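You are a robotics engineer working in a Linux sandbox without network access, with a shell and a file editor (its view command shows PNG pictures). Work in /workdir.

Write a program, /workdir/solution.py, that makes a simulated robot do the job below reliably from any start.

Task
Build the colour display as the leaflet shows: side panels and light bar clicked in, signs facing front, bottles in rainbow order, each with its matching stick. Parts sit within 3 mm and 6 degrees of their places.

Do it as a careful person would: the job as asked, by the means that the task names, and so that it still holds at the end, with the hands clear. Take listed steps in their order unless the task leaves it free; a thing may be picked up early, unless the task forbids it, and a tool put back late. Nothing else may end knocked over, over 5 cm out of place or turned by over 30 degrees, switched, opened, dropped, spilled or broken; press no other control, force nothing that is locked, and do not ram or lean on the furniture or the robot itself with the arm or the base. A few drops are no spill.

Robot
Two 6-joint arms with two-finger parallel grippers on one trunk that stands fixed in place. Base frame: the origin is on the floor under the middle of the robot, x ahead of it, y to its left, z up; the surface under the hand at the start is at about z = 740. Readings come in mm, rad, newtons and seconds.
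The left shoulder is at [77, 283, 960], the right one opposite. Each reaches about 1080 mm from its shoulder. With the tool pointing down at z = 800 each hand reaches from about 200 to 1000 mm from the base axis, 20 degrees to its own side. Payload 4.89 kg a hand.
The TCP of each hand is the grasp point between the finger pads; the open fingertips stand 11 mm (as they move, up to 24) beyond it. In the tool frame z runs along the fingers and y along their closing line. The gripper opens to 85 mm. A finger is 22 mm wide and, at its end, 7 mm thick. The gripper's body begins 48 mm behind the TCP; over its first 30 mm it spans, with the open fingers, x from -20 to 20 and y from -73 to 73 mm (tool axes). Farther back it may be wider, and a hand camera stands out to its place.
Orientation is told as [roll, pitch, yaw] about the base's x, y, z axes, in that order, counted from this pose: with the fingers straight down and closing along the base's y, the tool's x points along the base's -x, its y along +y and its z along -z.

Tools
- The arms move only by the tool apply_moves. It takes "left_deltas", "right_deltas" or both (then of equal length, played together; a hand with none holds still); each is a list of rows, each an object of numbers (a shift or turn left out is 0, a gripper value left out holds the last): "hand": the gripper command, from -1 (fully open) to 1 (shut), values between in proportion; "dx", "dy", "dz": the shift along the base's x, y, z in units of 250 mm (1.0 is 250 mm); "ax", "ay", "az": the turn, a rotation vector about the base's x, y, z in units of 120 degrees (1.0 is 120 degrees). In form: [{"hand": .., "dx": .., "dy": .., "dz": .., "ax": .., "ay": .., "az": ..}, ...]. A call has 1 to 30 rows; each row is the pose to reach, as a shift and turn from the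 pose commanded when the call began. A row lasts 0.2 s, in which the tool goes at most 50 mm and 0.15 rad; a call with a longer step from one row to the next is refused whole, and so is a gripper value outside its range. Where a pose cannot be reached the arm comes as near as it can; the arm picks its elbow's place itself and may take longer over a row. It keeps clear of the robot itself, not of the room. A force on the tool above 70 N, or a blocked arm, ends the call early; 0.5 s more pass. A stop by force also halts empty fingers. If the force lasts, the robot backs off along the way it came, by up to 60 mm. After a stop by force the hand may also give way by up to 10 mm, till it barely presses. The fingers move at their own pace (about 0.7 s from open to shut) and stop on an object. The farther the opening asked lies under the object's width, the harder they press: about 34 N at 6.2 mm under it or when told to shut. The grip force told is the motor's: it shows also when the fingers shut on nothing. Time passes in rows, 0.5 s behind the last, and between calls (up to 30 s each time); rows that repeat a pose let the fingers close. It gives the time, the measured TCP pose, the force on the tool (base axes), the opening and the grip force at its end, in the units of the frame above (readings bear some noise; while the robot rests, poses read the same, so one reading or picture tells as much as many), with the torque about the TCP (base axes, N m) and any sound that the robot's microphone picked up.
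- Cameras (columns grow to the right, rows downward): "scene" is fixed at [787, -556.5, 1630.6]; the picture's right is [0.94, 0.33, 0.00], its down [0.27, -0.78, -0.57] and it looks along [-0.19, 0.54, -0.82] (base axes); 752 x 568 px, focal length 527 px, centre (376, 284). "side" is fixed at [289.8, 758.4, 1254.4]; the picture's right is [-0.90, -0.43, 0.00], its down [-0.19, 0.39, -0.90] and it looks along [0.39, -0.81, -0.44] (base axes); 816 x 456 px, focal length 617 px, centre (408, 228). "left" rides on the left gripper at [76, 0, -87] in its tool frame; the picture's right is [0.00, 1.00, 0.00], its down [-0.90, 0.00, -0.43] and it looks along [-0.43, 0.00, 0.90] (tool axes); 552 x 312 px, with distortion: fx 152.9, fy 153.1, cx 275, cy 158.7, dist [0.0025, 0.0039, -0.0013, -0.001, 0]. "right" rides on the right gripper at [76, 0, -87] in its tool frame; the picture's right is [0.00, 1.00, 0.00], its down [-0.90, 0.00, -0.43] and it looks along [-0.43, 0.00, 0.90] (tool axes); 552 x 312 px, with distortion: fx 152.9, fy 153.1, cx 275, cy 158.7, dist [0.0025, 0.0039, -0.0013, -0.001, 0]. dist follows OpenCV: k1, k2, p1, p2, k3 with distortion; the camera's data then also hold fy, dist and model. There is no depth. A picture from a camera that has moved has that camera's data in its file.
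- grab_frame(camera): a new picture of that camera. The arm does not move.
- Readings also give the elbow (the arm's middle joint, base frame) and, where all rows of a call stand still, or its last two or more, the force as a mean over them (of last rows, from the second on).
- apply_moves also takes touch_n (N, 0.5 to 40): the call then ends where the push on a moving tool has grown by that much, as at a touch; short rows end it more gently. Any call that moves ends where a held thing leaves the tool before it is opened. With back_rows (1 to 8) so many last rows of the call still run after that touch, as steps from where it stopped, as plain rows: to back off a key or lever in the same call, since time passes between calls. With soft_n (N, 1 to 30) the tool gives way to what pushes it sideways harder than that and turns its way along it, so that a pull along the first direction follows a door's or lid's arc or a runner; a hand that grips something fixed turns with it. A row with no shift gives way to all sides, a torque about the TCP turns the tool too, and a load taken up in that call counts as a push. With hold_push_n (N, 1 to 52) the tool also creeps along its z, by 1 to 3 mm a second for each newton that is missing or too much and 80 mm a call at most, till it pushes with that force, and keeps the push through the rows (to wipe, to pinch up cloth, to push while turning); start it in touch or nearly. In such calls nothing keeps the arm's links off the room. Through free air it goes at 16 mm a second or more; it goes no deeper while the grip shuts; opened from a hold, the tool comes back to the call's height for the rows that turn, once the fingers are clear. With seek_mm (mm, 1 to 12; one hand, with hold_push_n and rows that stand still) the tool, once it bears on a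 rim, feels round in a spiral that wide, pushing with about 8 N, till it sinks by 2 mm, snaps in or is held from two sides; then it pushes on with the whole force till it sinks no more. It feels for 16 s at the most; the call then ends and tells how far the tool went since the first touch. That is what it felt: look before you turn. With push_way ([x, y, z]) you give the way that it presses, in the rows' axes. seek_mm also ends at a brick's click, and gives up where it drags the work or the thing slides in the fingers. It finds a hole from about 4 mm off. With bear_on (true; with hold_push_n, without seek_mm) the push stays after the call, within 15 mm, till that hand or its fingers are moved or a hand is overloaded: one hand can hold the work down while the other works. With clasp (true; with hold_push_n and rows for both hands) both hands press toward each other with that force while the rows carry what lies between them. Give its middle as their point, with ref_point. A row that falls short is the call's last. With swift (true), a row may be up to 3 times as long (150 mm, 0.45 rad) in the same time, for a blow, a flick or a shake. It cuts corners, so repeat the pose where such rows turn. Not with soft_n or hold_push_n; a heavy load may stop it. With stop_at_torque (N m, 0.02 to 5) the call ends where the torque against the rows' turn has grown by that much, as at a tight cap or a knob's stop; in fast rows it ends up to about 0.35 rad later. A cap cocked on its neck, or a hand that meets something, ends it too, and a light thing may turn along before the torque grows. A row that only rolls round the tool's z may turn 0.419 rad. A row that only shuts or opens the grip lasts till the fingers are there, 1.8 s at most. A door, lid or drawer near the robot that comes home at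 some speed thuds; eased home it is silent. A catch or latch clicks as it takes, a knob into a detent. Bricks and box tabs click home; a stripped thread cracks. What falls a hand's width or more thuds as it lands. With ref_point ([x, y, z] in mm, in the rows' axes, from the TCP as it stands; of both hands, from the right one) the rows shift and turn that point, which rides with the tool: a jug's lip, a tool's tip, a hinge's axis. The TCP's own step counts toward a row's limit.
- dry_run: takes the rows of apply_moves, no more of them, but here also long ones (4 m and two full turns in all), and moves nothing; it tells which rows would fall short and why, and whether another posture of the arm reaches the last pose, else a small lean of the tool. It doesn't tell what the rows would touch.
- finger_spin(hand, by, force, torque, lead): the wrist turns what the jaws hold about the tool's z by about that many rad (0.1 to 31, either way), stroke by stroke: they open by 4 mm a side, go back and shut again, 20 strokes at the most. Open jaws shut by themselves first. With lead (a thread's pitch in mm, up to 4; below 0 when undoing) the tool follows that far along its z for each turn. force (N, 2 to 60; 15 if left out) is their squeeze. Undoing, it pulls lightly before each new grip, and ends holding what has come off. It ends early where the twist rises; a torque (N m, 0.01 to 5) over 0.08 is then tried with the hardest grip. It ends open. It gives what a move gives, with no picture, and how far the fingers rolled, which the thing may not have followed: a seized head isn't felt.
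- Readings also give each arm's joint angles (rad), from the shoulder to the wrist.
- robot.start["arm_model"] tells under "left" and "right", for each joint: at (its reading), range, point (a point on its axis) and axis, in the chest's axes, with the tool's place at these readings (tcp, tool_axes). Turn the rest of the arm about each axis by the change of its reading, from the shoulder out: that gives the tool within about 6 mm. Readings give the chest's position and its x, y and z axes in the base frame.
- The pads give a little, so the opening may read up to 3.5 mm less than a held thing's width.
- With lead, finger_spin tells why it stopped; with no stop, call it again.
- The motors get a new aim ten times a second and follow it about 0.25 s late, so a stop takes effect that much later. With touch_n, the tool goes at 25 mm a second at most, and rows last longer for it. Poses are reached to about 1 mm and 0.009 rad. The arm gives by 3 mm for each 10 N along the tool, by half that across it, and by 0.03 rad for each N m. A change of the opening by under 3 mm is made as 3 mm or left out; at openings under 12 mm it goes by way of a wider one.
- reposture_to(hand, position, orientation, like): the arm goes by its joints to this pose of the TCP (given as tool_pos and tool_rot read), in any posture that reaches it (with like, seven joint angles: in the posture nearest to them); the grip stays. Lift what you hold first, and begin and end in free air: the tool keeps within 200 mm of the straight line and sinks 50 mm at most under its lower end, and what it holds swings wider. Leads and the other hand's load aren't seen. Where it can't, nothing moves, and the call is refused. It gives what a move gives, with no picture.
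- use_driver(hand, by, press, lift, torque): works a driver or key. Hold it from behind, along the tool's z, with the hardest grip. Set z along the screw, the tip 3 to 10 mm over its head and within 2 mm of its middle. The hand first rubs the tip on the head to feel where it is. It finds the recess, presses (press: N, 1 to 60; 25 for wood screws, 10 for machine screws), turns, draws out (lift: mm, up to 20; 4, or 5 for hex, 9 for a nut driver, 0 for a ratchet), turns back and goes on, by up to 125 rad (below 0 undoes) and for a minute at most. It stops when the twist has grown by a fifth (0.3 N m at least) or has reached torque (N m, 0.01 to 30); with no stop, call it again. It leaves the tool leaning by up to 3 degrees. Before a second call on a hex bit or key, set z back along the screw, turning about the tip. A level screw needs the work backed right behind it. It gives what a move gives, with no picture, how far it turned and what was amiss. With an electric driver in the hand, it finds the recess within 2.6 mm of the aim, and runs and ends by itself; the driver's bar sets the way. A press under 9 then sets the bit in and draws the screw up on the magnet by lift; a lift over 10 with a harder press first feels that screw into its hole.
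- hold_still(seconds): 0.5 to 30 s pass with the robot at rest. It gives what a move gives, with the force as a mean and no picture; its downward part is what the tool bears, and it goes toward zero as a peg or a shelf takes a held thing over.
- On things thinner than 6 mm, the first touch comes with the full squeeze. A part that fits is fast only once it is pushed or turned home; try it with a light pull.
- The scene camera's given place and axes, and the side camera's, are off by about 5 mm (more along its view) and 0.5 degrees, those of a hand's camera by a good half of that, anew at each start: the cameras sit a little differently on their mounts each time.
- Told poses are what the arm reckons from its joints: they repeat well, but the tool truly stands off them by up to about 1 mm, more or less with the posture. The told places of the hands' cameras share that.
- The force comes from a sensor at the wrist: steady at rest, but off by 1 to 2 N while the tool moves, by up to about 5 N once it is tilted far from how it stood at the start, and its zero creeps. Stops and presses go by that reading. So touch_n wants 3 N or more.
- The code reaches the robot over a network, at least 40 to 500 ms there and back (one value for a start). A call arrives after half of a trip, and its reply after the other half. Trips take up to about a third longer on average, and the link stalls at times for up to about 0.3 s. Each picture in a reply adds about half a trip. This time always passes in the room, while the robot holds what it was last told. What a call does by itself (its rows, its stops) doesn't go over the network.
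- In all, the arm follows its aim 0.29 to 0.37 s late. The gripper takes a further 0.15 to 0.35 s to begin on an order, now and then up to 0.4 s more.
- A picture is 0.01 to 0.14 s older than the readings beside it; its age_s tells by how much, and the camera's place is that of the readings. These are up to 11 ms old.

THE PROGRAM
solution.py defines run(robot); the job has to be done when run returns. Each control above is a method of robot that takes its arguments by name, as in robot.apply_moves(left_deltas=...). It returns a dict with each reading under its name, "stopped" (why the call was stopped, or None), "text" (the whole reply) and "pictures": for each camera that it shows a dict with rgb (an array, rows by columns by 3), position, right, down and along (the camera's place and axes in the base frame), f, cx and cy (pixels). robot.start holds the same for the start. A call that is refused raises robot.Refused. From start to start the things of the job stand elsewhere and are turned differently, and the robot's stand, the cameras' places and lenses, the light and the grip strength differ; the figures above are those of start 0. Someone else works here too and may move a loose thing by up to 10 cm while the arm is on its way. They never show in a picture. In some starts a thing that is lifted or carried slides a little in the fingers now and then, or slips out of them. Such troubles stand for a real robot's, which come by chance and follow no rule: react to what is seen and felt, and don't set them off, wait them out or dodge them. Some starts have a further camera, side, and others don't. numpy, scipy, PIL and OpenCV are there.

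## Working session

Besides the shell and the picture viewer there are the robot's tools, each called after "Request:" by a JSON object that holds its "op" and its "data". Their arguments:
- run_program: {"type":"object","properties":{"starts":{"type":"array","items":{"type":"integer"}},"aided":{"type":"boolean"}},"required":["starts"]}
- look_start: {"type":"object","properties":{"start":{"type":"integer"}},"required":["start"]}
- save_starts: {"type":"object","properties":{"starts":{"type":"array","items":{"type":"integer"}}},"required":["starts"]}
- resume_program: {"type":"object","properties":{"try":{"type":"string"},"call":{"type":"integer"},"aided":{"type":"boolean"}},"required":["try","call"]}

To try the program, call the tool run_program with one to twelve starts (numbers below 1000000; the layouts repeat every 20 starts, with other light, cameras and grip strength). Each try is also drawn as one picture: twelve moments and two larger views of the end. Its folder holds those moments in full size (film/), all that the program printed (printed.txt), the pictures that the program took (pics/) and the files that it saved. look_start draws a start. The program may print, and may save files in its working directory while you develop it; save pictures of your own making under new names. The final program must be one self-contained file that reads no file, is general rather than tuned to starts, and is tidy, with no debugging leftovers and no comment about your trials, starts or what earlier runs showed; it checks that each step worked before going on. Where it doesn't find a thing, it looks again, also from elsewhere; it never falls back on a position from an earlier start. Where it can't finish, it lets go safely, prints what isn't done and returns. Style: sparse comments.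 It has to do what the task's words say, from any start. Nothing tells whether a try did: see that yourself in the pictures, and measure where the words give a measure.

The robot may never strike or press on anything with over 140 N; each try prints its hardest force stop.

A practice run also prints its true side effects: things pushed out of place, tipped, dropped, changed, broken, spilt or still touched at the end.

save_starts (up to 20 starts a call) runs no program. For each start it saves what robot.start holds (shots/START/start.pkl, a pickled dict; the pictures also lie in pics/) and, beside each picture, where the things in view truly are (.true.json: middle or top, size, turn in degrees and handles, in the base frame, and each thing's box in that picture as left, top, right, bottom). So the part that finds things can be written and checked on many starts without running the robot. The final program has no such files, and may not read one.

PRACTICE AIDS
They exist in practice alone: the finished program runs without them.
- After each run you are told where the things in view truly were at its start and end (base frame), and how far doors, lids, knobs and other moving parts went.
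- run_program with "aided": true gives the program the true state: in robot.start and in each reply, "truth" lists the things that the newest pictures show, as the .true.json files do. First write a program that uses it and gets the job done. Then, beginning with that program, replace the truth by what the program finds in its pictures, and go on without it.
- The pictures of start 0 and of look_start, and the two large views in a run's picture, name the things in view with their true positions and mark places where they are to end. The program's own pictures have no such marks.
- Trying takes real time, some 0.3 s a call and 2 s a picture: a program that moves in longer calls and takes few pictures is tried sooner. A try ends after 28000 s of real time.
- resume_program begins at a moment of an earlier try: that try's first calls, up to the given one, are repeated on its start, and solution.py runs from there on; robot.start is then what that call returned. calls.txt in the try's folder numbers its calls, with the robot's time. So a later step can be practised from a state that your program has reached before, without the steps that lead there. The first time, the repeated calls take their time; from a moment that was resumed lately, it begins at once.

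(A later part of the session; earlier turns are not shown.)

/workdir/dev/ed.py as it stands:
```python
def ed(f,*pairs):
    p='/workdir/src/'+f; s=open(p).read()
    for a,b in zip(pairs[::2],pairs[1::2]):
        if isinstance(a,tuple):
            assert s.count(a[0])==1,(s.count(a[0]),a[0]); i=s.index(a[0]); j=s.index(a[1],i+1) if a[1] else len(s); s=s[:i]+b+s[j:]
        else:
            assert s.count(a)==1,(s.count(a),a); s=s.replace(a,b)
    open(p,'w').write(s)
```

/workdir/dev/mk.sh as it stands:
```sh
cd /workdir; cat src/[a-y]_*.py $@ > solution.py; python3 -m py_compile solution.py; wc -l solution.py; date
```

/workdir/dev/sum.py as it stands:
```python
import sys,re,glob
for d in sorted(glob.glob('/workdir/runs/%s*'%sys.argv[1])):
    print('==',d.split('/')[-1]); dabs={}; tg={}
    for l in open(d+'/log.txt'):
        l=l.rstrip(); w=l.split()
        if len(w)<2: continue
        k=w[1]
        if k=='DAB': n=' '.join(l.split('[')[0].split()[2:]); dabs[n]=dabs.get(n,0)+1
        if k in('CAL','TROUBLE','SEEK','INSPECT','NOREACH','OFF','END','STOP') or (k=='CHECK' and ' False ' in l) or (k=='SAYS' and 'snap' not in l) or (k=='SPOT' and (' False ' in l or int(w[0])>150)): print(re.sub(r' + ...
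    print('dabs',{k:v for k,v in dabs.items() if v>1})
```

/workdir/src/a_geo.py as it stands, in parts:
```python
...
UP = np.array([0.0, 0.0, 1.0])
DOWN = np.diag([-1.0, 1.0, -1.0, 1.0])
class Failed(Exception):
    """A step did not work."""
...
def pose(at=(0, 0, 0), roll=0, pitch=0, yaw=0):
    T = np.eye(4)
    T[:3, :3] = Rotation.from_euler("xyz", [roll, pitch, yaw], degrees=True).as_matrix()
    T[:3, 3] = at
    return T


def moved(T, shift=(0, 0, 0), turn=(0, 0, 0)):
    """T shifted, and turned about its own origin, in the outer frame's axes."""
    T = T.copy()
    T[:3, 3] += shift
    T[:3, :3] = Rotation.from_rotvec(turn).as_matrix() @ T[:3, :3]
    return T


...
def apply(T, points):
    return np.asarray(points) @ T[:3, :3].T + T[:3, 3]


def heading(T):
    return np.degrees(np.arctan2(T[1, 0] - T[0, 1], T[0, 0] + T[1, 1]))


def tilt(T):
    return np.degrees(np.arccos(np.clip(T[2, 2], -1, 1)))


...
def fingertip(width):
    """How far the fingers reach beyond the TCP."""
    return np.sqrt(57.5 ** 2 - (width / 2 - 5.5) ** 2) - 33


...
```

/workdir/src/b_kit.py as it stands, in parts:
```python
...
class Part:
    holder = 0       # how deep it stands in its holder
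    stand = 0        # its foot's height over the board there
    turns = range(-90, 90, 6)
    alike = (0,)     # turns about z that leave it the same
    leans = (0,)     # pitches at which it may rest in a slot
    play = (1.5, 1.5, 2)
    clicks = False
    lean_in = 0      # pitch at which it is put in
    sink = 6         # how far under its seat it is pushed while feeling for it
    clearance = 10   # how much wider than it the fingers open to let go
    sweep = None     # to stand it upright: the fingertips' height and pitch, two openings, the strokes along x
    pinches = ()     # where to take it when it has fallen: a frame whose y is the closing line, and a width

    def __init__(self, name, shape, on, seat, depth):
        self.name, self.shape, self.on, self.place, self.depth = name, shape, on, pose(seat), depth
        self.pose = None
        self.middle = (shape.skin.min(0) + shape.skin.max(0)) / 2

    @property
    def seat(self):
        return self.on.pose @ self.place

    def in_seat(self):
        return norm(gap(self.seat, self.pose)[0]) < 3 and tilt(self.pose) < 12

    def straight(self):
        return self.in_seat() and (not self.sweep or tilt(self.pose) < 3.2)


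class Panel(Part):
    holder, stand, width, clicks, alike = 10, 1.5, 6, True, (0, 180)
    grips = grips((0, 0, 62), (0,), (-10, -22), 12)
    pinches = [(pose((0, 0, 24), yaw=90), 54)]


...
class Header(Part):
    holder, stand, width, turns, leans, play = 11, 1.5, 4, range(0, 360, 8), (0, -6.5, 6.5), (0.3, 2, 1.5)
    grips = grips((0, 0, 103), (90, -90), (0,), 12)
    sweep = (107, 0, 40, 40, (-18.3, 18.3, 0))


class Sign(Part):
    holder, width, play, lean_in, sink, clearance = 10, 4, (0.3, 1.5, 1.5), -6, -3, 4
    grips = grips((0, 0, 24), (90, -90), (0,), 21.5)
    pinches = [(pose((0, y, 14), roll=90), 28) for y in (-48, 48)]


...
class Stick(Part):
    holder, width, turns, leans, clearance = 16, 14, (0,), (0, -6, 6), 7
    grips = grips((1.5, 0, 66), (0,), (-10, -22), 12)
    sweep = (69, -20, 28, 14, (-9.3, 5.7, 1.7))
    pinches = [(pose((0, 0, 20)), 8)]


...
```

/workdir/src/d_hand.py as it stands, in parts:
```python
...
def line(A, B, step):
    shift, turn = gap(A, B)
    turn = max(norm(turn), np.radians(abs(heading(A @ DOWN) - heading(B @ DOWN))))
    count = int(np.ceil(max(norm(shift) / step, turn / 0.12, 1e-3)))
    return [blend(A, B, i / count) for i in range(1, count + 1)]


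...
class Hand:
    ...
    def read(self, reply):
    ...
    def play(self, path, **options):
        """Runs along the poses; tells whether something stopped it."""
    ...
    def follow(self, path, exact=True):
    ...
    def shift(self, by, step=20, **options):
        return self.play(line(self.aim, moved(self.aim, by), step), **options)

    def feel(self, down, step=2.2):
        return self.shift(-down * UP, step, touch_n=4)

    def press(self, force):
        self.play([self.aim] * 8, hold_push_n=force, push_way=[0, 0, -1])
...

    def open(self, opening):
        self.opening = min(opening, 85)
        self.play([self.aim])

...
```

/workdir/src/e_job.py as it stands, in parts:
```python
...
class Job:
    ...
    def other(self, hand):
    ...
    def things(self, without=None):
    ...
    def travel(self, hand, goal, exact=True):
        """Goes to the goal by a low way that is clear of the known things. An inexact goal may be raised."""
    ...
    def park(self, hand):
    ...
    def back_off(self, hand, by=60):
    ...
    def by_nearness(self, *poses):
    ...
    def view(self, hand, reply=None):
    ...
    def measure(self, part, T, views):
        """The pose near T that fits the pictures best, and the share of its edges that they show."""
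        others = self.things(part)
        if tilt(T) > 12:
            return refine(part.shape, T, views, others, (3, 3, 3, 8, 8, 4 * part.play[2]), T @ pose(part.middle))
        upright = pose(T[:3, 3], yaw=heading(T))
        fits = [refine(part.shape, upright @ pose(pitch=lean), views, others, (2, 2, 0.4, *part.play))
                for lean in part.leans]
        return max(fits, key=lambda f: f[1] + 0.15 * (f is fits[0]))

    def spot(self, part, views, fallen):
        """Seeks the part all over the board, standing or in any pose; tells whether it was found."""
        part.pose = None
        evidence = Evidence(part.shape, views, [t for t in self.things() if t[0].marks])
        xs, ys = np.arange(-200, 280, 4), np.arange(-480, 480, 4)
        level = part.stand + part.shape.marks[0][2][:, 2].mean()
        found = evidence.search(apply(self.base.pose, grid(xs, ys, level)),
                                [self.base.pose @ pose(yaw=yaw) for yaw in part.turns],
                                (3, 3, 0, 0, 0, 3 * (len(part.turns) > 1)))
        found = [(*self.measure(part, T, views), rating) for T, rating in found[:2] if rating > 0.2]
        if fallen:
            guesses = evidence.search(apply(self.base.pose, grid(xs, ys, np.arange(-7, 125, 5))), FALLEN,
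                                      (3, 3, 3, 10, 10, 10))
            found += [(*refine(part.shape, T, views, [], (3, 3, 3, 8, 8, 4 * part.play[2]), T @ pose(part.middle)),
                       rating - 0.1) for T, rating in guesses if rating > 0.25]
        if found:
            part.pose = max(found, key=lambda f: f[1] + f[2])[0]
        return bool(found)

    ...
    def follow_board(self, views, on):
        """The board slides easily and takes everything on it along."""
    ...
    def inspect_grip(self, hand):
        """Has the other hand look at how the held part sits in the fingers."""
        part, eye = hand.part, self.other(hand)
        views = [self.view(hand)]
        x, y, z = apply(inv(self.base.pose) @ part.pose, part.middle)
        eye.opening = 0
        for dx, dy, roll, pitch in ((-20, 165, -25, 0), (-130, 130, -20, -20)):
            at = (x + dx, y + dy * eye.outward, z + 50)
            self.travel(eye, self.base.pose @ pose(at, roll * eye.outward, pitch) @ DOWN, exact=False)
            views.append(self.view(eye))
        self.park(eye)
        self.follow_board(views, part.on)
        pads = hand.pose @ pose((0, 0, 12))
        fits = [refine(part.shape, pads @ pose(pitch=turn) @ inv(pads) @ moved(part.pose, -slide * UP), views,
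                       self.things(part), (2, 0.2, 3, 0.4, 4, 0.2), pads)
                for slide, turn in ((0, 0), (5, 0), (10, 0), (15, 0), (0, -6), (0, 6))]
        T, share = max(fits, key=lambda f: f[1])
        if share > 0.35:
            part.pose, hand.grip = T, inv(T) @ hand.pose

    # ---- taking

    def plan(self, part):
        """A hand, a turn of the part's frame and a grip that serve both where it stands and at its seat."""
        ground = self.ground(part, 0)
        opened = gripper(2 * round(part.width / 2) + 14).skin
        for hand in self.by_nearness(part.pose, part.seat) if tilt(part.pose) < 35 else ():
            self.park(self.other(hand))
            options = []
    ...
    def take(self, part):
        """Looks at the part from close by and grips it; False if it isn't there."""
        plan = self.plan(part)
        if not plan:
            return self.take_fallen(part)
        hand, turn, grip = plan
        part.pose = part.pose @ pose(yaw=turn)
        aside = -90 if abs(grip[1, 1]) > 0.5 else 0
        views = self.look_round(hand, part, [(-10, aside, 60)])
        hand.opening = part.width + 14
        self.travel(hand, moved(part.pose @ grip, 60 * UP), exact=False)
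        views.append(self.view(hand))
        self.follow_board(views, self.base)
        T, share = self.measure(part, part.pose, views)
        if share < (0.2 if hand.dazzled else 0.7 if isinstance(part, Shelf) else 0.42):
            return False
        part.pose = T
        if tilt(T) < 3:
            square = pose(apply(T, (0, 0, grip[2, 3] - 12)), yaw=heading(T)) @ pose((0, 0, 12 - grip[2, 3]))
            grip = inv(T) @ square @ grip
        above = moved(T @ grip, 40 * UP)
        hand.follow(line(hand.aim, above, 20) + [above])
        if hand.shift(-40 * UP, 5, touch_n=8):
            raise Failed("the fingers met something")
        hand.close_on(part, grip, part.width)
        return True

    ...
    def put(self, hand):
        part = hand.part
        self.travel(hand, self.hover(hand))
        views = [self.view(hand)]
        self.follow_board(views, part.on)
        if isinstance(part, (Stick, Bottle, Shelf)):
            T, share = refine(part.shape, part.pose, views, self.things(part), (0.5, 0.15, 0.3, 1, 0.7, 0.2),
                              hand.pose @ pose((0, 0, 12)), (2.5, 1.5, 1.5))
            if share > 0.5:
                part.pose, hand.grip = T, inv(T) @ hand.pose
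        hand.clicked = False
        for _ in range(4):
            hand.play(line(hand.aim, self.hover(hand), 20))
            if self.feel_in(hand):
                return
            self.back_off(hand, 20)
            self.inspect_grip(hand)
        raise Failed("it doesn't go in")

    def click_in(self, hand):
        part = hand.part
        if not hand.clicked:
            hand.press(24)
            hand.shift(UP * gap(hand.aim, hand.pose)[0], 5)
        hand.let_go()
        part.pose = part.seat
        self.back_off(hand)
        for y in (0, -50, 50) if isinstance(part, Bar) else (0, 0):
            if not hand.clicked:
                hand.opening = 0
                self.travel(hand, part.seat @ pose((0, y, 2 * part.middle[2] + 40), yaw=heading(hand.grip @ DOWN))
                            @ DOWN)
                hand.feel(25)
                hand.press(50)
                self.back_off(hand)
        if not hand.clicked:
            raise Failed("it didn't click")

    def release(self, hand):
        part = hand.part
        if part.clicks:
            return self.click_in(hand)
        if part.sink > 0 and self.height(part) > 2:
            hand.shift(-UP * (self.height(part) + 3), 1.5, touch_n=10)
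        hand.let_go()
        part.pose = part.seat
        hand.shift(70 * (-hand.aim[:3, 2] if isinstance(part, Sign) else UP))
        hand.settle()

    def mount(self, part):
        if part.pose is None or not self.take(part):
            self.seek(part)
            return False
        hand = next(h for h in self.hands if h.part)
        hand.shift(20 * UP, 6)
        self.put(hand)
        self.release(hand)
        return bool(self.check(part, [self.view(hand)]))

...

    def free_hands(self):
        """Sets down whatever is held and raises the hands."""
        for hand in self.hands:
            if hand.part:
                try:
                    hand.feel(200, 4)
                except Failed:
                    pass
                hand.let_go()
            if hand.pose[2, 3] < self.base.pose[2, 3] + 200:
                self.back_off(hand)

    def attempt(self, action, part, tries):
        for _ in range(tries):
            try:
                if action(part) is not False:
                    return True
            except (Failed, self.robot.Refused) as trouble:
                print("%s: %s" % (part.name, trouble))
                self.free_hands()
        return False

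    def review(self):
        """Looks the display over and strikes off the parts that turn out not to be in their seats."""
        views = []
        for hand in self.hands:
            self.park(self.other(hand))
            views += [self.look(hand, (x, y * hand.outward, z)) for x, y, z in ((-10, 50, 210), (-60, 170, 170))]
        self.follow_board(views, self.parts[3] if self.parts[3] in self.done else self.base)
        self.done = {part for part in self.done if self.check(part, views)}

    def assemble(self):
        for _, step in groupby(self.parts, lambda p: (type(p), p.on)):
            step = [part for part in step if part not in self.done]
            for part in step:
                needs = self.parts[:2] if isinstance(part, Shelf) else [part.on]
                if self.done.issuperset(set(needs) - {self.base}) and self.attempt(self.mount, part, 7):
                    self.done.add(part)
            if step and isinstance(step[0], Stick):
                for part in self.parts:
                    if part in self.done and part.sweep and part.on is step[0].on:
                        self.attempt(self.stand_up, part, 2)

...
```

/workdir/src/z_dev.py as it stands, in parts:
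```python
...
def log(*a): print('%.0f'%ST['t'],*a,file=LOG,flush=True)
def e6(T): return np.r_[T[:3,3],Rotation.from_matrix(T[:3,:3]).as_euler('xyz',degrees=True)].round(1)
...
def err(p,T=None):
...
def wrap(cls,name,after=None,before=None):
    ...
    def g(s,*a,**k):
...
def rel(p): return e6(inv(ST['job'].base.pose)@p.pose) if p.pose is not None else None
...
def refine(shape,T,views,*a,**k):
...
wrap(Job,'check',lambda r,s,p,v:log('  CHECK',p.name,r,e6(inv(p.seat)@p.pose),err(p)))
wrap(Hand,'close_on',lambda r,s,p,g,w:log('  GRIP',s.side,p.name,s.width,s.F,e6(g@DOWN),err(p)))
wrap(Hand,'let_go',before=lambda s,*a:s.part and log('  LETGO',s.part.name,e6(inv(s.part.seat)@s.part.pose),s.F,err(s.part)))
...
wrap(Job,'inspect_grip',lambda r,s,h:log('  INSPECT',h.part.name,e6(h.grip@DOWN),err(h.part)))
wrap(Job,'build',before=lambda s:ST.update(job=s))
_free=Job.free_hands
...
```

View /workdir/v/a.png

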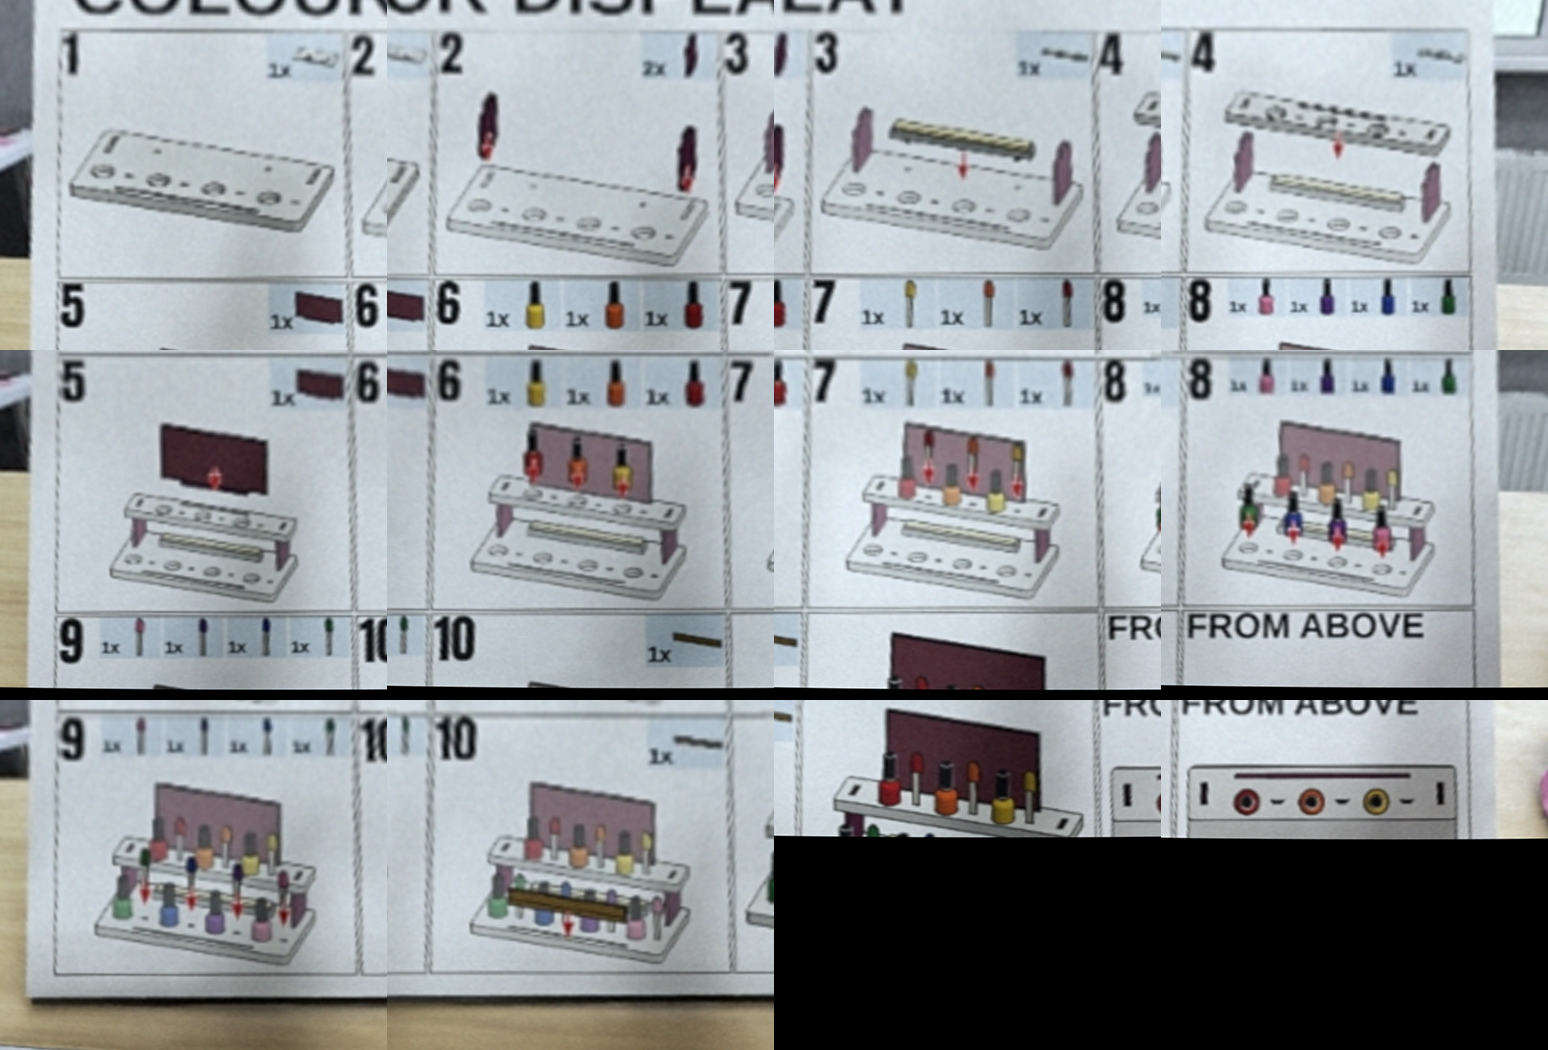

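```bash
cd /workdir/dev; cat > t.py <<'EOF'
from ed import ed
ed('b_kit.py',
'''    leans = (0,)     # pitches at which it may rest in a slot
''','''    leans = ((0, 0),)  # rolls and pitches at which it may rest in a slot
''',
'''    sweep = None     # to stand it upright: the fingertips' height and pitch, two openings, the strokes along x
''','''    sweeps = ()      # to stand it upright: the fingertips' height, pitch and yaw, two openings, strokes along x
''',
'''(not self.sweep or tilt(self.pose) < 3.2)''','''tilt(self.pose) < (3 if self.sweeps else 5.5)''',
'''10, 1.5, 6, True, (0, 180)''','''10, 2, 6, True, (0, 180)''',
'''    holder, stand, width, turns, leans, play = 11, 1.5, 4, range(0, 360, 8), (0, -6.5, 6.5), (0.3, 2, 1.5)
''','''    holder, stand, width, turns, play = 11, 2, 4, range(0, 360, 8), (0.3, 2, 1.5)
    leans = ((0, 0), (0, -6.5), (0, 6.5))
''',
'''    sweep = (107, 0, 40, 40, (-18.3, 18.3, 0))''','''    sweeps = [(107, 0, 90, 40, 40, (-18, 18, 0))]''',
'''    holder, width, play, lean_in, sink, clearance = 10, 4, (0.3, 1.5, 1.5), -6, -3, 4''',
'''    holder, stand, width, play, lean_in, sink, clearance = 10, 1.5, 4, (0.3, 1.5, 1.5), -6, -3, 4''',
'''    holder, width, turns, leans, clearance = 16, 14, (0,), (0, -6, 6), 7
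''','''    holder, width, turns, clearance = 16, 14, (0,), 7
    leans = ((0, 0), (0, -6), (0, 6), (-6, 0), (6, 0))
''',
'''    sweep = (69, -20, 28, 14, (-9.3, 5.7, 1.7))''','''    sweeps = [(69, -20, 90, 28, 7.5, (-6, 3.2)), (70, -12, 0, 32, 17, ())]''')
ed('e_job.py',
('''        upright = pose(T[:3, 3], yaw=heading(T))''','''    def spot('''),'''        upright = pose(T[:3, 3], yaw=heading(T))
        if abs(T[2, 3] - self.base.pose[2, 3] - part.stand) < 3.5:
            upright[2, 3] = self.base.pose[2, 3] + part.stand
        return favour_first([refine(part.shape, upright @ pose((0, 0, 0), *lean), views, others, (2, 2, 0.3, *part.play))
                             for lean in part.leans])

''',
('''        pads = hand.pose @ pose((0, 0, 12))
        fits = [refine''','''    # ---- taking'''),'''        self.fit_grip(hand, views, (2, 0.2, 3, 0.4, 4, 0.2), (0, -6, 6), 0.35)

    def fit_grip(self, hand, views, spread, turns, least):
        """Fits how the held part sits in the fingers; it may have slid down or turned between them."""
        part, pads = hand.part, hand.pose @ pose((0, 0, 12))
        guesses = [(pads @ pose(pitch=turn) @ inv(pads) @ part.pose, spread) for turn in turns]
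        guesses += [(moved(part.pose, -slide * UP), np.maximum(spread, (0, 0, 2, 0, 0, 0))) for slide in (4, 8, 12, 16)]
        T, share = favour_first([refine(part.shape, T, views, self.things(part), spread, pads, (3, 2, 1.5, 1.5))
                                 for T, spread in guesses])
        if share > least:
            part.pose, hand.grip = T, inv(T) @ hand.pose

''',
('''            T, share = refine(part.shape, part.pose, views, self.things(part), (0.5,''','''        hand.clicked = False'''),
'''            self.fit_grip(hand, views, (0.5, 0.15, 0.3, 1, 0.7, 0.2), (0,), 0.5)
''',
'''        part.pose = T
        if tilt(T) < 3:''','''        part.pose = T
        if part.in_seat() and not part.stuck:
            return True
        if tilt(T) < 3:''',
('''        if not hand.clicked:
            raise Failed("it didn't click")''','''    def release('''),'''
''',
'''                hand.feel(25)
                hand.press(50)
''','''                hand.feel(25)
                proud = apply(inv(part.seat) @ hand.pose, (0, 0, fingertip(0)))[2] - 2 * part.middle[2]
                if abs(proud) > 5:
                    raise Failed("it isn't in its seat")
                hand.press(50)
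''',
('''        hand = next(h for h in self.hands if h.part)
        hand.shift(20''','''    def free_hands('''),'''        for hand in self.hands:
            if hand.part:
                hand.shift(20 * UP, 6)
                self.put(hand)
                self.release(hand)
                return self.check(part, [self.view(hand)])
        return True

    def stand_up(self, part):
        """Sweeps a part that leans in its slot upright, against the slot's wall, without gripping it."""
        hand = self.by_nearness(part.seat)[0]
        self.park(self.other(hand))

        def at(x, rise=0):
            tips = part.seat @ pose((x, 0, height + rise), pitch=pitch)
            return tips @ pose(yaw=-yaw * hand.outward) @ DOWN @ pose((0, 0, -fingertip(narrow)))

        for _ in range(4):
            height, pitch, yaw, hand.opening, narrow, strokes = part.sweeps[0]
            self.travel(hand, at(0.5, 32))
            views = [self.view(hand)]
            self.follow_board(views, part.on)
            if self.check(part, views) and part.straight():
                return True
            if abs((inv(part.seat) @ part.pose)[1, 2]) > 0.06:
                height, pitch, yaw, hand.opening, narrow, strokes = part.sweeps[-1]
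                self.travel(hand, at(0.5, 32))
            hand.follow([at(0.5, 20)] * 2)
            if not hand.feel(20, 4):
                hand.open(narrow)
                for x in strokes:
                    hand.play(line(hand.aim, at(x), 1 if narrow < 10 else 2) + [at(x)], touch_n=4)
                hand.open(narrow + 10)
            self.back_off(hand, 29)
        return False

    def check(self, part, views):
        """Whether the pictures show the part in its seat."""
        others = self.things(part)
        fits = [refine(part.shape, part.seat @ pose((0, 0, 5), *lean) @ pose((0, 0, -5)), views, others,
                       (0.4, 0.4, 0.3, 0.7, 0.7, 0.2), reaches=(2, 1.5)) for lean in part.leans]
        part.pose, share = max(fits, key=lambda f: f[1])
        return part.clicks or (share > 0.25 and part.in_seat())

''',
'''                if action(part) is not False:''','''                if action(part):''',
'''part in self.done and part.sweep and''','''part in self.done and part.sweeps and''',
'''        if part.in_seat() and not part.stuck:''','''        if part.in_seat() and not part.clicks:''')
ed('z_dev.py',"s.width,s.F,e6(g@DOWN),err(p)))","s.width,rel(p),e6(g@DOWN),err(p)))",
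"wrap(Job,'build',","wrap(Job,'fit_grip',lambda r,s,h,*a:log('  HELD',h.part.name,e6(h.grip@DOWN),err(h.part)))\nwrap(Job,'build',")
EOF
python3 t.py; cd ..; bash dev/mk.sh src/z_dev.py; cat >> dev/sum.py <<'EOF'
    txt=open(d+'/log.txt').read(); print('sweeps',[(b.split()[0],len(re.findall('CHECK',re.split(r'MOUNT|fit follow_board white \[\d+,',b)[0]))-1) for b in txt.split('SWEEP')[1:] if len(re.findall('CHECK',re.split(r'MOUNT|fit follow_board white \[\d+,',b)[0]))!=2-('header' in b[:9])], txt.count('SWEEP'))
EOF
sed -i "s/if k in('CAL',/if (k=='CAL' and 'True' in l) or k in(/" dev/sum.py
```

```text
1330 solution.py
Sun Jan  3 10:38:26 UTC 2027
```

Request:
{"op": "run_program", "data": {"starts": [1,5,6,7,8,10,11,12,14,16,18,19], "aided": true}}

```text
start 1: the program crashed; ended at 88 s after 46 calls; force stops 0; side effects: none; picture: runs/016_start1/film.png
truly, at the start (base frame, mm): upper display shelf middle [829.0, -50.0, 756.0], turned -90.0 degrees; header sign middle [845.0, -328.0, 809.0], turned -90.0 degrees; red tester bottle middle [707.0, 160.0, 784.0], turned -115.0 degrees; orange tester bottle middle [642.0, 240.0, 784.0], turned -78.0 degrees; yellow tester bottle middle [707.0, 215.0, 784.0], turned -91.0 degrees; red tester stick middle [630.0, -383.0, 788.0], turned -90.0 degrees; orange tester stick middle [680.0, -314.0, 788.0], turned -90.0 degrees; yellow tester stick middle [630.0, -245.0, 788.0], turned -90.0 degrees; green tester bottle middle [642.0, 295.0, 784.0], turned -104.0 degrees; blue tester bottle middle [707.0, 270.0, 784.0], turned -67.0 degrees; purple tester bottle middle [642.0, 135.0, 784.0], turned -80.0 degrees; pink tester bottle middle [642.0, 185.0, 784.0], turned -93.0 degrees; green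 tester stick middle [630.0, -337.0, 788.0], turned -90.0 degrees; blue tester stick middle [680.0, -268.0, 788.0], turned -90.0 degrees; purple tester stick middle [680.0, -360.0, 788.0], turned -90.0 degrees; pink tester stick middle [630.0, -291.0, 788.0], turned -90.0 degrees
truly, at the end (base frame, mm): upper display shelf middle [829.0, -50.0, 756.0], turned -90.0 degrees; header sign middle [845.0, -328.0, 809.0], turned -90.0 degrees; red tester bottle middle [707.0, 160.0, 784.0], turned -115.0 degrees; orange tester bottle middle [642.0, 240.0, 784.0], turned -78.0 degrees; yellow tester bottle middle [707.0, 215.0, 784.0], turned -91.0 degrees; red tester stick middle [630.0, -383.0, 788.0], turned -90.0 degrees; orange tester stick middle [680.0, -314.0, 788.0], turned -90.0 degrees; yellow tester stick middle [630.0, -245.0, 788.0], turned -90.0 degrees; green tester bottle middle [642.0, 295.0, 784.0], turned -104.0 degrees; blue tester bottle middle [707.0, 270.0, 784.0], turned -67.0 degrees; purple tester bottle middle [642.0, 135.0, 784.0], turned -80.0 degrees; pink tester bottle middle [642.0, 185.0, 784.0], turned -93.0 degrees; green tester stick middle [630.0, -337.0, 788.0], turned -90.0 degrees; blue tester stick middle [680.0, -268.0, 788.0], turned -90.0 degrees; purple tester stick middle [680.0, -360.0, 788.0], turned -90.0 degrees; pink tester stick middle [630.0, -291.0, 788.0], turned -90.0 degrees
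Traceback (most recent call last):
  File "solution.py", line 1329, in run
    try: _run(robot)
         ~~~~^^^^^^^
  File "solution.py", line 1257, in run
    job.build()
    ~~~~~~~~~^^
  File "solution.py", line 1281, in g
    r=f(s,*a,**k)
  File "solution.py", line 1238, in build
    self.take_stock()
    ~~~~~~~~~~~~~~~^^
  File "solution.py", line 879, in take_stock
    if self.spot(part, views, False) and part.holder:
       ~~~~~~~~~^^^^^^^^^^^^^^^^^^^^
  File "solution.py", line 1281, in g
    r=f(s,*a,**k)
  File "solution.py", line 865, in spot
    found = [(*self.measure(part, T, views), rating) for T, rating in found[:2] if rating > 0.2]
               ~~~~~~~~~~~~^^^^^^^^^^^^^^^^
  File "solution.py", line 853, in measure
    return favour_first([refine(part.shape, upright @ pose((0, 0, 0), *lean), views, others, (2, 2, 0.3, *part.play))
           ^^^^^^^^^^^^
NameError: name 'favour_first' is not defined

start 5: the program crashed; ended at 93 s after 46 calls; force stops 0; side effects: none; picture: runs/016_start5/film.png
truly, at the start (base frame, mm): upper display shelf middle [729.0, -50.0, 756.0], turned -90.0 degrees; header sign middle [745.0, -328.0, 809.0], turned -90.0 degrees; red tester bottle middle [607.0, 160.0, 784.0], turned -115.0 degrees; orange tester bottle middle [542.0, 240.0, 784.0], turned -78.0 degrees; yellow tester bottle middle [607.0, 215.0, 784.0], turned -91.0 degrees; red tester stick middle [530.0, -383.0, 788.0], turned -90.0 degrees; orange tester stick middle [580.0, -314.0, 788.0], turned -90.0 degrees; yellow tester stick middle [530.0, -245.0, 788.0], turned -90.0 degrees; green tester bottle middle [542.0, 295.0, 784.0], turned -104.0 degrees; blue tester bottle middle [607.0, 270.0, 784.0], turned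 -67.0 degrees; purple tester bottle middle [542.0, 135.0, 784.0], turned -80.0 degrees; pink tester bottle middle [542.0, 185.0, 784.0], turned -93.0 degrees; green tester stick middle [530.0, -337.0, 788.0], turned -90.0 degrees; blue tester stick middle [580.0, -268.0, 788.0], turned -90.0 degrees; purple tester stick middle [580.0, -360.0, 788.0], turned -90.0 degrees; pink tester stick middle [530.0, -291.0, 788.0], turned -90.0 degrees
truly, at the end (base frame, mm): upper display shelf middle [729.0, -50.0, 756.0], turned -90.0 degrees; header sign middle [745.0, -328.0, 809.0], turned -90.0 degrees; red tester bottle middle [607.0, 160.0, 784.0], turned -115.0 degrees; orange tester bottle middle [542.0, 240.0, 784.0], turned -78.0 degrees; yellow tester bottle middle [607.0, 215.0, 784.0], turned -91.0 degrees; red tester stick middle [530.0, -383.0, 788.0], turned -90.0 degrees; orange tester stick middle [580.0, -314.0, 788.0], turned -90.0 degrees; yellow tester stick middle [530.0, -245.0, 788.0], turned -90.0 degrees; green tester bottle middle [542.0, 295.0, 784.0], turned -104.0 degrees; blue tester bottle middle [607.0, 270.0, 784.0], turned -67.0 degrees; purple tester bottle middle [542.0, 135.0, 784.0], turned -80.0 degrees; pink tester bottle middle [542.0, 185.0, 784.0], turned -93.0 degrees; green tester stick middle [530.0, -337.0, 788.0], turned -90.0 degrees; blue tester stick middle [580.0, -268.0, 788.0], turned -90.0 degrees; purple tester stick middle [580.0, -360.0, 788.0], turned -90.0 degrees; pink tester stick middle [530.0, -291.0, 788.0], turned -90.0 degrees
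Traceback (most recent call last):
  File "solution.py", line 1329, in run
    try: _run(robot)
         ~~~~^^^^^^^
  File "solution.py", line 1257, in run
    job.build()
    ~~~~~~~~~^^
  File "solution.py", line 1281, in g
    r=f(s,*a,**k)
  File "solution.py", line 1238, in build
    self.take_stock()
    ~~~~~~~~~~~~~~~^^
  File "solution.py", line 879, in take_stock
    if self.spot(part, views, False) and part.holder:
       ~~~~~~~~~^^^^^^^^^^^^^^^^^^^^
  File "solution.py", line 1281, in g
    r=f(s,*a,**k)
  File "solution.py", line 865, in spot
    found = [(*self.measure(part, T, views), rating) for T, rating in found[:2] if rating > 0.2]
               ~~~~~~~~~~~~^^^^^^^^^^^^^^^^
  File "solution.py", line 853, in measure
    return favour_first([refine(part.shape, upright @ pose((0, 0, 0), *lean), views, others, (2, 2, 0.3, *part.play))
           ^^^^^^^^^^^^
NameError: name 'favour_first' is not defined

start 6: the program crashed; ended at 91 s after 46 calls; force stops 0; side effects: none; picture: runs/016_start6/film.png
truly, at the start (base frame, mm): upper display shelf middle [729.0, -150.0, 756.0], turned -90.0 degrees; header sign middle [745.0, -428.0, 809.0], turned -90.0 degrees; red tester bottle middle [607.0, 60.0, 784.0], turned -115.0 degrees; orange tester bottle middle [542.0, 140.0, 784.0], turned -78.0 degrees; yellow tester bottle middle [607.0, 115.0, 784.0], turned -91.0 degrees; red tester stick middle [530.0, -483.0, 788.0], turned -90.0 degrees; orange tester stick middle [580.0, -414.0, 788.0], turned -90.0 degrees; yellow tester stick middle [530.0, -345.0, 788.0], turned -90.0 degrees; green tester bottle middle [542.0, 195.0, 784.0], turned -104.0 degrees; blue tester bottle middle [607.0, 170.0, 784.0], turned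 -67.0 degrees; purple tester bottle middle [542.0, 35.0, 784.0], turned -80.0 degrees; pink tester bottle middle [542.0, 85.0, 784.0], turned -93.0 degrees; green tester stick middle [530.0, -437.0, 788.0], turned -90.0 degrees; blue tester stick middle [580.0, -368.0, 788.0], turned -90.0 degrees; purple tester stick middle [580.0, -460.0, 788.0], turned -90.0 degrees; pink tester stick middle [530.0, -391.0, 788.0], turned -90.0 degrees
truly, at the end (base frame, mm): upper display shelf middle [729.0, -150.0, 756.0], turned -90.0 degrees; header sign middle [745.0, -428.0, 809.0], turned -90.0 degrees; red tester bottle middle [607.0, 60.0, 784.0], turned -115.0 degrees; orange tester bottle middle [542.0, 140.0, 784.0], turned -78.0 degrees; yellow tester bottle middle [607.0, 115.0, 784.0], turned -91.0 degrees; red tester stick middle [530.0, -483.0, 788.0], turned -90.0 degrees; orange tester stick middle [580.0, -414.0, 788.0], turned -90.0 degrees; yellow tester stick middle [530.0, -345.0, 788.0], turned -90.0 degrees; green tester bottle middle [542.0, 195.0, 784.0], turned -104.0 degrees; blue tester bottle middle [607.0, 170.0, 784.0], turned -67.0 degrees; purple tester bottle middle [542.0, 35.0, 784.0], turned -80.0 degrees; pink tester bottle middle [542.0, 85.0, 784.0], turned -93.0 degrees; green tester stick middle [530.0, -437.0, 788.0], turned -90.0 degrees; blue tester stick middle [580.0, -368.0, 788.0], turned -90.0 degrees; purple tester stick middle [580.0, -460.0, 788.0], turned -90.0 degrees; pink tester stick middle [530.0, -391.0, 788.0], turned -90.0 degrees
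Traceback (most recent call last):
  File "solution.py", line 1329, in run
    try: _run(robot)
         ~~~~^^^^^^^
  File "solution.py", line 1257, in run
    job.build()
    ~~~~~~~~~^^
  File "solution.py", line 1281, in g
    r=f(s,*a,**k)
  File "solution.py", line 1238, in build
    self.take_stock()
    ~~~~~~~~~~~~~~~^^
  File "solution.py", line 879, in take_stock
    if self.spot(part, views, False) and part.holder:
       ~~~~~~~~~^^^^^^^^^^^^^^^^^^^^
  File "solution.py", line 1281, in g
    r=f(s,*a,**k)
  File "solution.py", line 865, in spot
    found = [(*self.measure(part, T, views), rating) for T, rating in found[:2] if rating > 0.2]
               ~~~~~~~~~~~~^^^^^^^^^^^^^^^^
  File "solution.py", line 853, in measure
    return favour_first([refine(part.shape, upright @ pose((0, 0, 0), *lean), views, others, (2, 2, 0.3, *part.play))
           ^^^^^^^^^^^^
NameError: name 'favour_first' is not defined

start 7: the program crashed; ended at 91 s after 46 calls; force stops 0; side effects: none; picture: runs/016_start7/film.png
truly, at the start (base frame, mm): upper display shelf middle [779.0, 0.0, 756.0], turned -90.0 degrees; header sign middle [795.0, -278.0, 809.0], turned -90.0 degrees; red tester bottle middle [657.0, 210.0, 784.0], turned -115.0 degrees; orange tester bottle middle [592.0, 290.0, 784.0], turned -78.0 degrees; yellow tester bottle middle [657.0, 265.0, 784.0], turned -91.0 degrees; red tester stick middle [580.0, -333.0, 788.0], turned -90.0 degrees; orange tester stick middle [630.0, -264.0, 788.0], turned -90.0 degrees; yellow tester stick middle [580.0, -195.0, 788.0], turned -90.0 degrees; green tester bottle middle [592.0, 345.0, 784.0], turned -104.0 degrees; blue tester bottle middle [657.0, 320.0, 784.0], turned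 -67.0 degrees; purple tester bottle middle [592.0, 185.0, 784.0], turned -80.0 degrees; pink tester bottle middle [592.0, 235.0, 784.0], turned -93.0 degrees; green tester stick middle [580.0, -287.0, 788.0], turned -90.0 degrees; blue tester stick middle [630.0, -218.0, 788.0], turned -90.0 degrees; purple tester stick middle [630.0, -310.0, 788.0], turned -90.0 degrees; pink tester stick middle [580.0, -241.0, 788.0], turned -90.0 degrees
truly, at the end (base frame, mm): upper display shelf middle [779.0, 0.0, 756.0], turned -90.0 degrees; header sign middle [795.0, -278.0, 809.0], turned -90.0 degrees; red tester bottle middle [657.0, 210.0, 784.0], turned -115.0 degrees; orange tester bottle middle [592.0, 290.0, 784.0], turned -78.0 degrees; yellow tester bottle middle [657.0, 265.0, 784.0], turned -91.0 degrees; red tester stick middle [580.0, -333.0, 788.0], turned -90.0 degrees; orange tester stick middle [630.0, -264.0, 788.0], turned -90.0 degrees; yellow tester stick middle [580.0, -195.0, 788.0], turned -90.0 degrees; green tester bottle middle [592.0, 345.0, 784.0], turned -104.0 degrees; blue tester bottle middle [657.0, 320.0, 784.0], turned -67.0 degrees; purple tester bottle middle [592.0, 185.0, 784.0], turned -80.0 degrees; pink tester bottle middle [592.0, 235.0, 784.0], turned -93.0 degrees; green tester stick middle [580.0, -287.0, 788.0], turned -90.0 degrees; blue tester stick middle [630.0, -218.0, 788.0], turned -90.0 degrees; purple tester stick middle [630.0, -310.0, 788.0], turned -90.0 degrees; pink tester stick middle [580.0, -241.0, 788.0], turned -90.0 degrees
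Traceback (most recent call last):
  File "solution.py", line 1329, in run
    try: _run(robot)
         ~~~~^^^^^^^
  File "solution.py", line 1257, in run
    job.build()
    ~~~~~~~~~^^
  File "solution.py", line 1281, in g
    r=f(s,*a,**k)
  File "solution.py", line 1238, in build
    self.take_stock()
    ~~~~~~~~~~~~~~~^^
  File "solution.py", line 879, in take_stock
    if self.spot(part, views, False) and part.holder:
       ~~~~~~~~~^^^^^^^^^^^^^^^^^^^^
  File "solution.py", line 1281, in g
    r=f(s,*a,**k)
  File "solution.py", line 865, in spot
    found = [(*self.measure(part, T, views), rating) for T, rating in found[:2] if rating > 0.2]
               ~~~~~~~~~~~~^^^^^^^^^^^^^^^^
  File "solution.py", line 853, in measure
    return favour_first([refine(part.shape, upright @ pose((0, 0, 0), *lean), views, others, (2, 2, 0.3, *part.play))
           ^^^^^^^^^^^^
NameError: name 'favour_first' is not defined

start 8: the program crashed; ended at 99 s after 46 calls; force stops 0; side effects: none; picture: runs/016_start8/film.png
truly, at the start (base frame, mm): upper display shelf middle [732.0, -65.0, 756.0], turned -93.0 degrees; header sign middle [745.0, -378.0, 809.0], turned -90.0 degrees; red tester bottle middle [607.0, 110.0, 784.0], turned -115.0 degrees; orange tester bottle middle [542.0, 190.0, 784.0], turned -78.0 degrees; yellow tester bottle middle [607.0, 165.0, 784.0], turned -91.0 degrees; red tester stick middle [531.0, -433.0, 788.0], turned -90.0 degrees; orange tester stick middle [580.0, -364.0, 788.0], turned -90.0 degrees; yellow tester stick middle [530.0, -295.0, 788.0], turned -90.0 degrees; green tester bottle middle [542.0, 245.0, 784.0], turned -104.0 degrees; blue tester bottle middle [607.0, 220.0, 784.0], turned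 -67.0 degrees; purple tester bottle middle [542.0, 85.0, 784.0], turned -80.0 degrees; pink tester bottle middle [542.0, 135.0, 784.0], turned -93.0 degrees; green tester stick middle [530.0, -387.0, 788.0], turned -90.0 degrees; blue tester stick middle [580.0, -318.0, 788.0], turned -90.0 degrees; purple tester stick middle [581.0, -410.0, 788.0], turned -90.0 degrees; pink tester stick middle [530.0, -341.0, 788.0], turned -90.0 degrees
truly, at the end (base frame, mm): upper display shelf middle [732.0, -65.0, 756.0], turned -93.0 degrees; header sign middle [745.0, -378.0, 809.0], turned -90.0 degrees; red tester bottle middle [607.0, 110.0, 784.0], turned -115.0 degrees; orange tester bottle middle [542.0, 190.0, 784.0], turned -78.0 degrees; yellow tester bottle middle [607.0, 165.0, 784.0], turned -91.0 degrees; red tester stick middle [531.0, -433.0, 788.0], turned -90.0 degrees; orange tester stick middle [580.0, -364.0, 788.0], turned -90.0 degrees; yellow tester stick middle [530.0, -295.0, 788.0], turned -90.0 degrees; green tester bottle middle [542.0, 245.0, 784.0], turned -104.0 degrees; blue tester bottle middle [607.0, 220.0, 784.0], turned -67.0 degrees; purple tester bottle middle [542.0, 85.0, 784.0], turned -80.0 degrees; pink tester bottle middle [542.0, 135.0, 784.0], turned -93.0 degrees; green tester stick middle [530.0, -387.0, 788.0], turned -90.0 degrees; blue tester stick middle [580.0, -318.0, 788.0], turned -90.0 degrees; purple tester stick middle [581.0, -410.0, 788.0], turned -90.0 degrees; pink tester stick middle [530.0, -341.0, 788.0], turned -90.0 degrees
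Traceback (most recent call last):
  File "solution.py", line 1329, in run
    try: _run(robot)
         ~~~~^^^^^^^
  File "solution.py", line 1257, in run
    job.build()
    ~~~~~~~~~^^
  File "solution.py", line 1281, in g
    r=f(s,*a,**k)
  File "solution.py", line 1238, in build
    self.take_stock()
    ~~~~~~~~~~~~~~~^^
  File "solution.py", line 879, in take_stock
    if self.spot(part, views, False) and part.holder:
       ~~~~~~~~~^^^^^^^^^^^^^^^^^^^^
  File "solution.py", line 1281, in g
    r=f(s,*a,**k)
  File "solution.py", line 865, in spot
    found = [(*self.measure(part, T, views), rating) for T, rating in found[:2] if rating > 0.2]
               ~~~~~~~~~~~~^^^^^^^^^^^^^^^^
  File "solution.py", line 853, in measure
    return favour_first([refine(part.shape, upright @ pose((0, 0, 0), *lean), views, others, (2, 2, 0.3, *part.play))
           ^^^^^^^^^^^^
NameError: name 'favour_first' is not defined

start 10: the program crashed; ended at 89 s after 46 calls; force stops 0; side effects: none; picture: runs/016_start10/film.png
truly, at the start (base frame, mm): upper display shelf middle [729.0, -100.0, 756.0], turned -90.0 degrees; header sign middle [745.0, -378.0, 809.0], turned -90.0 degrees; red tester bottle middle [607.0, 110.0, 784.0], turned -115.0 degrees; orange tester bottle middle [542.0, 190.0, 784.0], turned -78.0 degrees; yellow tester bottle middle [607.0, 165.0, 784.0], turned -91.0 degrees; red tester stick middle [530.0, -433.0, 788.0], turned -90.0 degrees; orange tester stick middle [580.0, -364.0, 788.0], turned -90.0 degrees; yellow tester stick middle [530.0, -295.0, 788.0], turned -90.0 degrees; green tester bottle middle [542.0, 245.0, 784.0], turned -104.0 degrees; blue tester bottle middle [607.0, 220.0, 784.0], turned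 -67.0 degrees; purple tester bottle middle [542.0, 85.0, 784.0], turned -80.0 degrees; pink tester bottle middle [542.0, 135.0, 784.0], turned -93.0 degrees; green tester stick middle [530.0, -387.0, 788.0], turned -90.0 degrees; blue tester stick middle [580.0, -318.0, 788.0], turned -90.0 degrees; purple tester stick middle [580.0, -410.0, 788.0], turned -90.0 degrees; pink tester stick middle [530.0, -341.0, 788.0], turned -90.0 degrees
truly, at the end (base frame, mm): upper display shelf middle [729.0, -100.0, 756.0], turned -90.0 degrees; header sign middle [745.0, -378.0, 809.0], turned -90.0 degrees; red tester bottle middle [607.0, 110.0, 784.0], turned -115.0 degrees; orange tester bottle middle [542.0, 190.0, 784.0], turned -78.0 degrees; yellow tester bottle middle [607.0, 165.0, 784.0], turned -91.0 degrees; red tester stick middle [530.0, -433.0, 788.0], turned -90.0 degrees; orange tester stick middle [580.0, -364.0, 788.0], turned -90.0 degrees; yellow tester stick middle [530.0, -295.0, 788.0], turned -90.0 degrees; green tester bottle middle [542.0, 245.0, 784.0], turned -104.0 degrees; blue tester bottle middle [607.0, 220.0, 784.0], turned -67.0 degrees; purple tester bottle middle [542.0, 85.0, 784.0], turned -80.0 degrees; pink tester bottle middle [542.0, 135.0, 784.0], turned -93.0 degrees; green tester stick middle [530.0, -387.0, 788.0], turned -90.0 degrees; blue tester stick middle [580.0, -318.0, 788.0], turned -90.0 degrees; purple tester stick middle [580.0, -410.0, 788.0], turned -90.0 degrees; pink tester stick middle [530.0, -341.0, 788.0], turned -90.0 degrees
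Traceback (most recent call last):
  File "solution.py", line 1329, in run
    try: _run(robot)
         ~~~~^^^^^^^
  File "solution.py", line 1257, in run
    job.build()
    ~~~~~~~~~^^
  File "solution.py", line 1281, in g
    r=f(s,*a,**k)
  File "solution.py", line 1238, in build
    self.take_stock()
    ~~~~~~~~~~~~~~~^^
  File "solution.py", line 879, in take_stock
    if self.spot(part, views, False) and part.holder:
       ~~~~~~~~~^^^^^^^^^^^^^^^^^^^^
  File "solution.py", line 1281, in g
    r=f(s,*a,**k)
  File "solution.py", line 865, in spot
    found = [(*self.measure(part, T, views), rating) for T, rating in found[:2] if rating > 0.2]
               ~~~~~~~~~~~~^^^^^^^^^^^^^^^^
  File "solution.py", line 853, in measure
    return favour_first([refine(part.shape, upright @ pose((0, 0, 0), *lean), views, others, (2, 2, 0.3, *part.play))
           ^^^^^^^^^^^^
NameError: name 'favour_first' is not defined

start 11: the program crashed; ended at 103 s after 46 calls; force stops 0; side effects: none; picture: runs/016_start11/film.png
truly, at the start (base frame, mm): upper display shelf middle [729.0, -100.0, 756.0], turned -90.0 degrees; header sign middle [745.0, -378.0, 809.0], turned -90.0 degrees; red tester bottle middle [607.0, 110.0, 784.0], turned -115.0 degrees; orange tester bottle middle [542.0, 190.0, 784.0], turned -78.0 degrees; yellow tester bottle middle [607.0, 165.0, 784.0], turned -91.0 degrees; red tester stick middle [531.0, -433.0, 788.0], turned -90.0 degrees; orange tester stick middle [580.0, -364.0, 788.0], turned -90.0 degrees; yellow tester stick middle [530.0, -295.0, 788.0], turned -90.0 degrees; green tester bottle middle [542.0, 245.0, 784.0], turned -104.0 degrees; blue tester bottle middle [607.0, 220.0, 784.0], turned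 -67.0 degrees; purple tester bottle middle [542.0, 85.0, 784.0], turned -80.0 degrees; pink tester bottle middle [542.0, 135.0, 784.0], turned -93.0 degrees; green tester stick middle [530.0, -387.0, 788.0], turned -90.0 degrees; blue tester stick middle [580.0, -318.0, 788.0], turned -90.0 degrees; purple tester stick middle [580.0, -410.0, 788.0], turned -90.0 degrees; pink tester stick middle [530.0, -341.0, 788.0], turned -90.0 degrees
truly, at the end (base frame, mm): upper display shelf middle [729.0, -100.0, 756.0], turned -90.0 degrees; header sign middle [745.0, -378.0, 809.0], turned -90.0 degrees; red tester bottle middle [607.0, 110.0, 784.0], turned -115.0 degrees; orange tester bottle middle [542.0, 190.0, 784.0], turned -78.0 degrees; yellow tester bottle middle [607.0, 165.0, 784.0], turned -91.0 degrees; red tester stick middle [531.0, -433.0, 788.0], turned -90.0 degrees; orange tester stick middle [580.0, -364.0, 788.0], turned -90.0 degrees; yellow tester stick middle [530.0, -295.0, 788.0], turned -90.0 degrees; green tester bottle middle [542.0, 245.0, 784.0], turned -104.0 degrees; blue tester bottle middle [607.0, 220.0, 784.0], turned -67.0 degrees; purple tester bottle middle [542.0, 85.0, 784.0], turned -80.0 degrees; pink tester bottle middle [542.0, 135.0, 784.0], turned -93.0 degrees; green tester stick middle [530.0, -387.0, 788.0], turned -90.0 degrees; blue tester stick middle [580.0, -318.0, 788.0], turned -90.0 degrees; purple tester stick middle [580.0, -410.0, 788.0], turned -90.0 degrees; pink tester stick middle [530.0, -341.0, 788.0], turned -90.0 degrees
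Traceback (most recent call last):
  File "solution.py", line 1329, in run
    try: _run(robot)
         ~~~~^^^^^^^
  File "solution.py", line 1257, in run
    job.build()
    ~~~~~~~~~^^
  File "solution.py", line 1281, in g
    r=f(s,*a,**k)
  File "solution.py", line 1238, in build
    self.take_stock()
    ~~~~~~~~~~~~~~~^^
  File "solution.py", line 879, in take_stock
    if self.spot(part, views, False) and part.holder:
       ~~~~~~~~~^^^^^^^^^^^^^^^^^^^^
  File "solution.py", line 1281, in g
    r=f(s,*a,**k)
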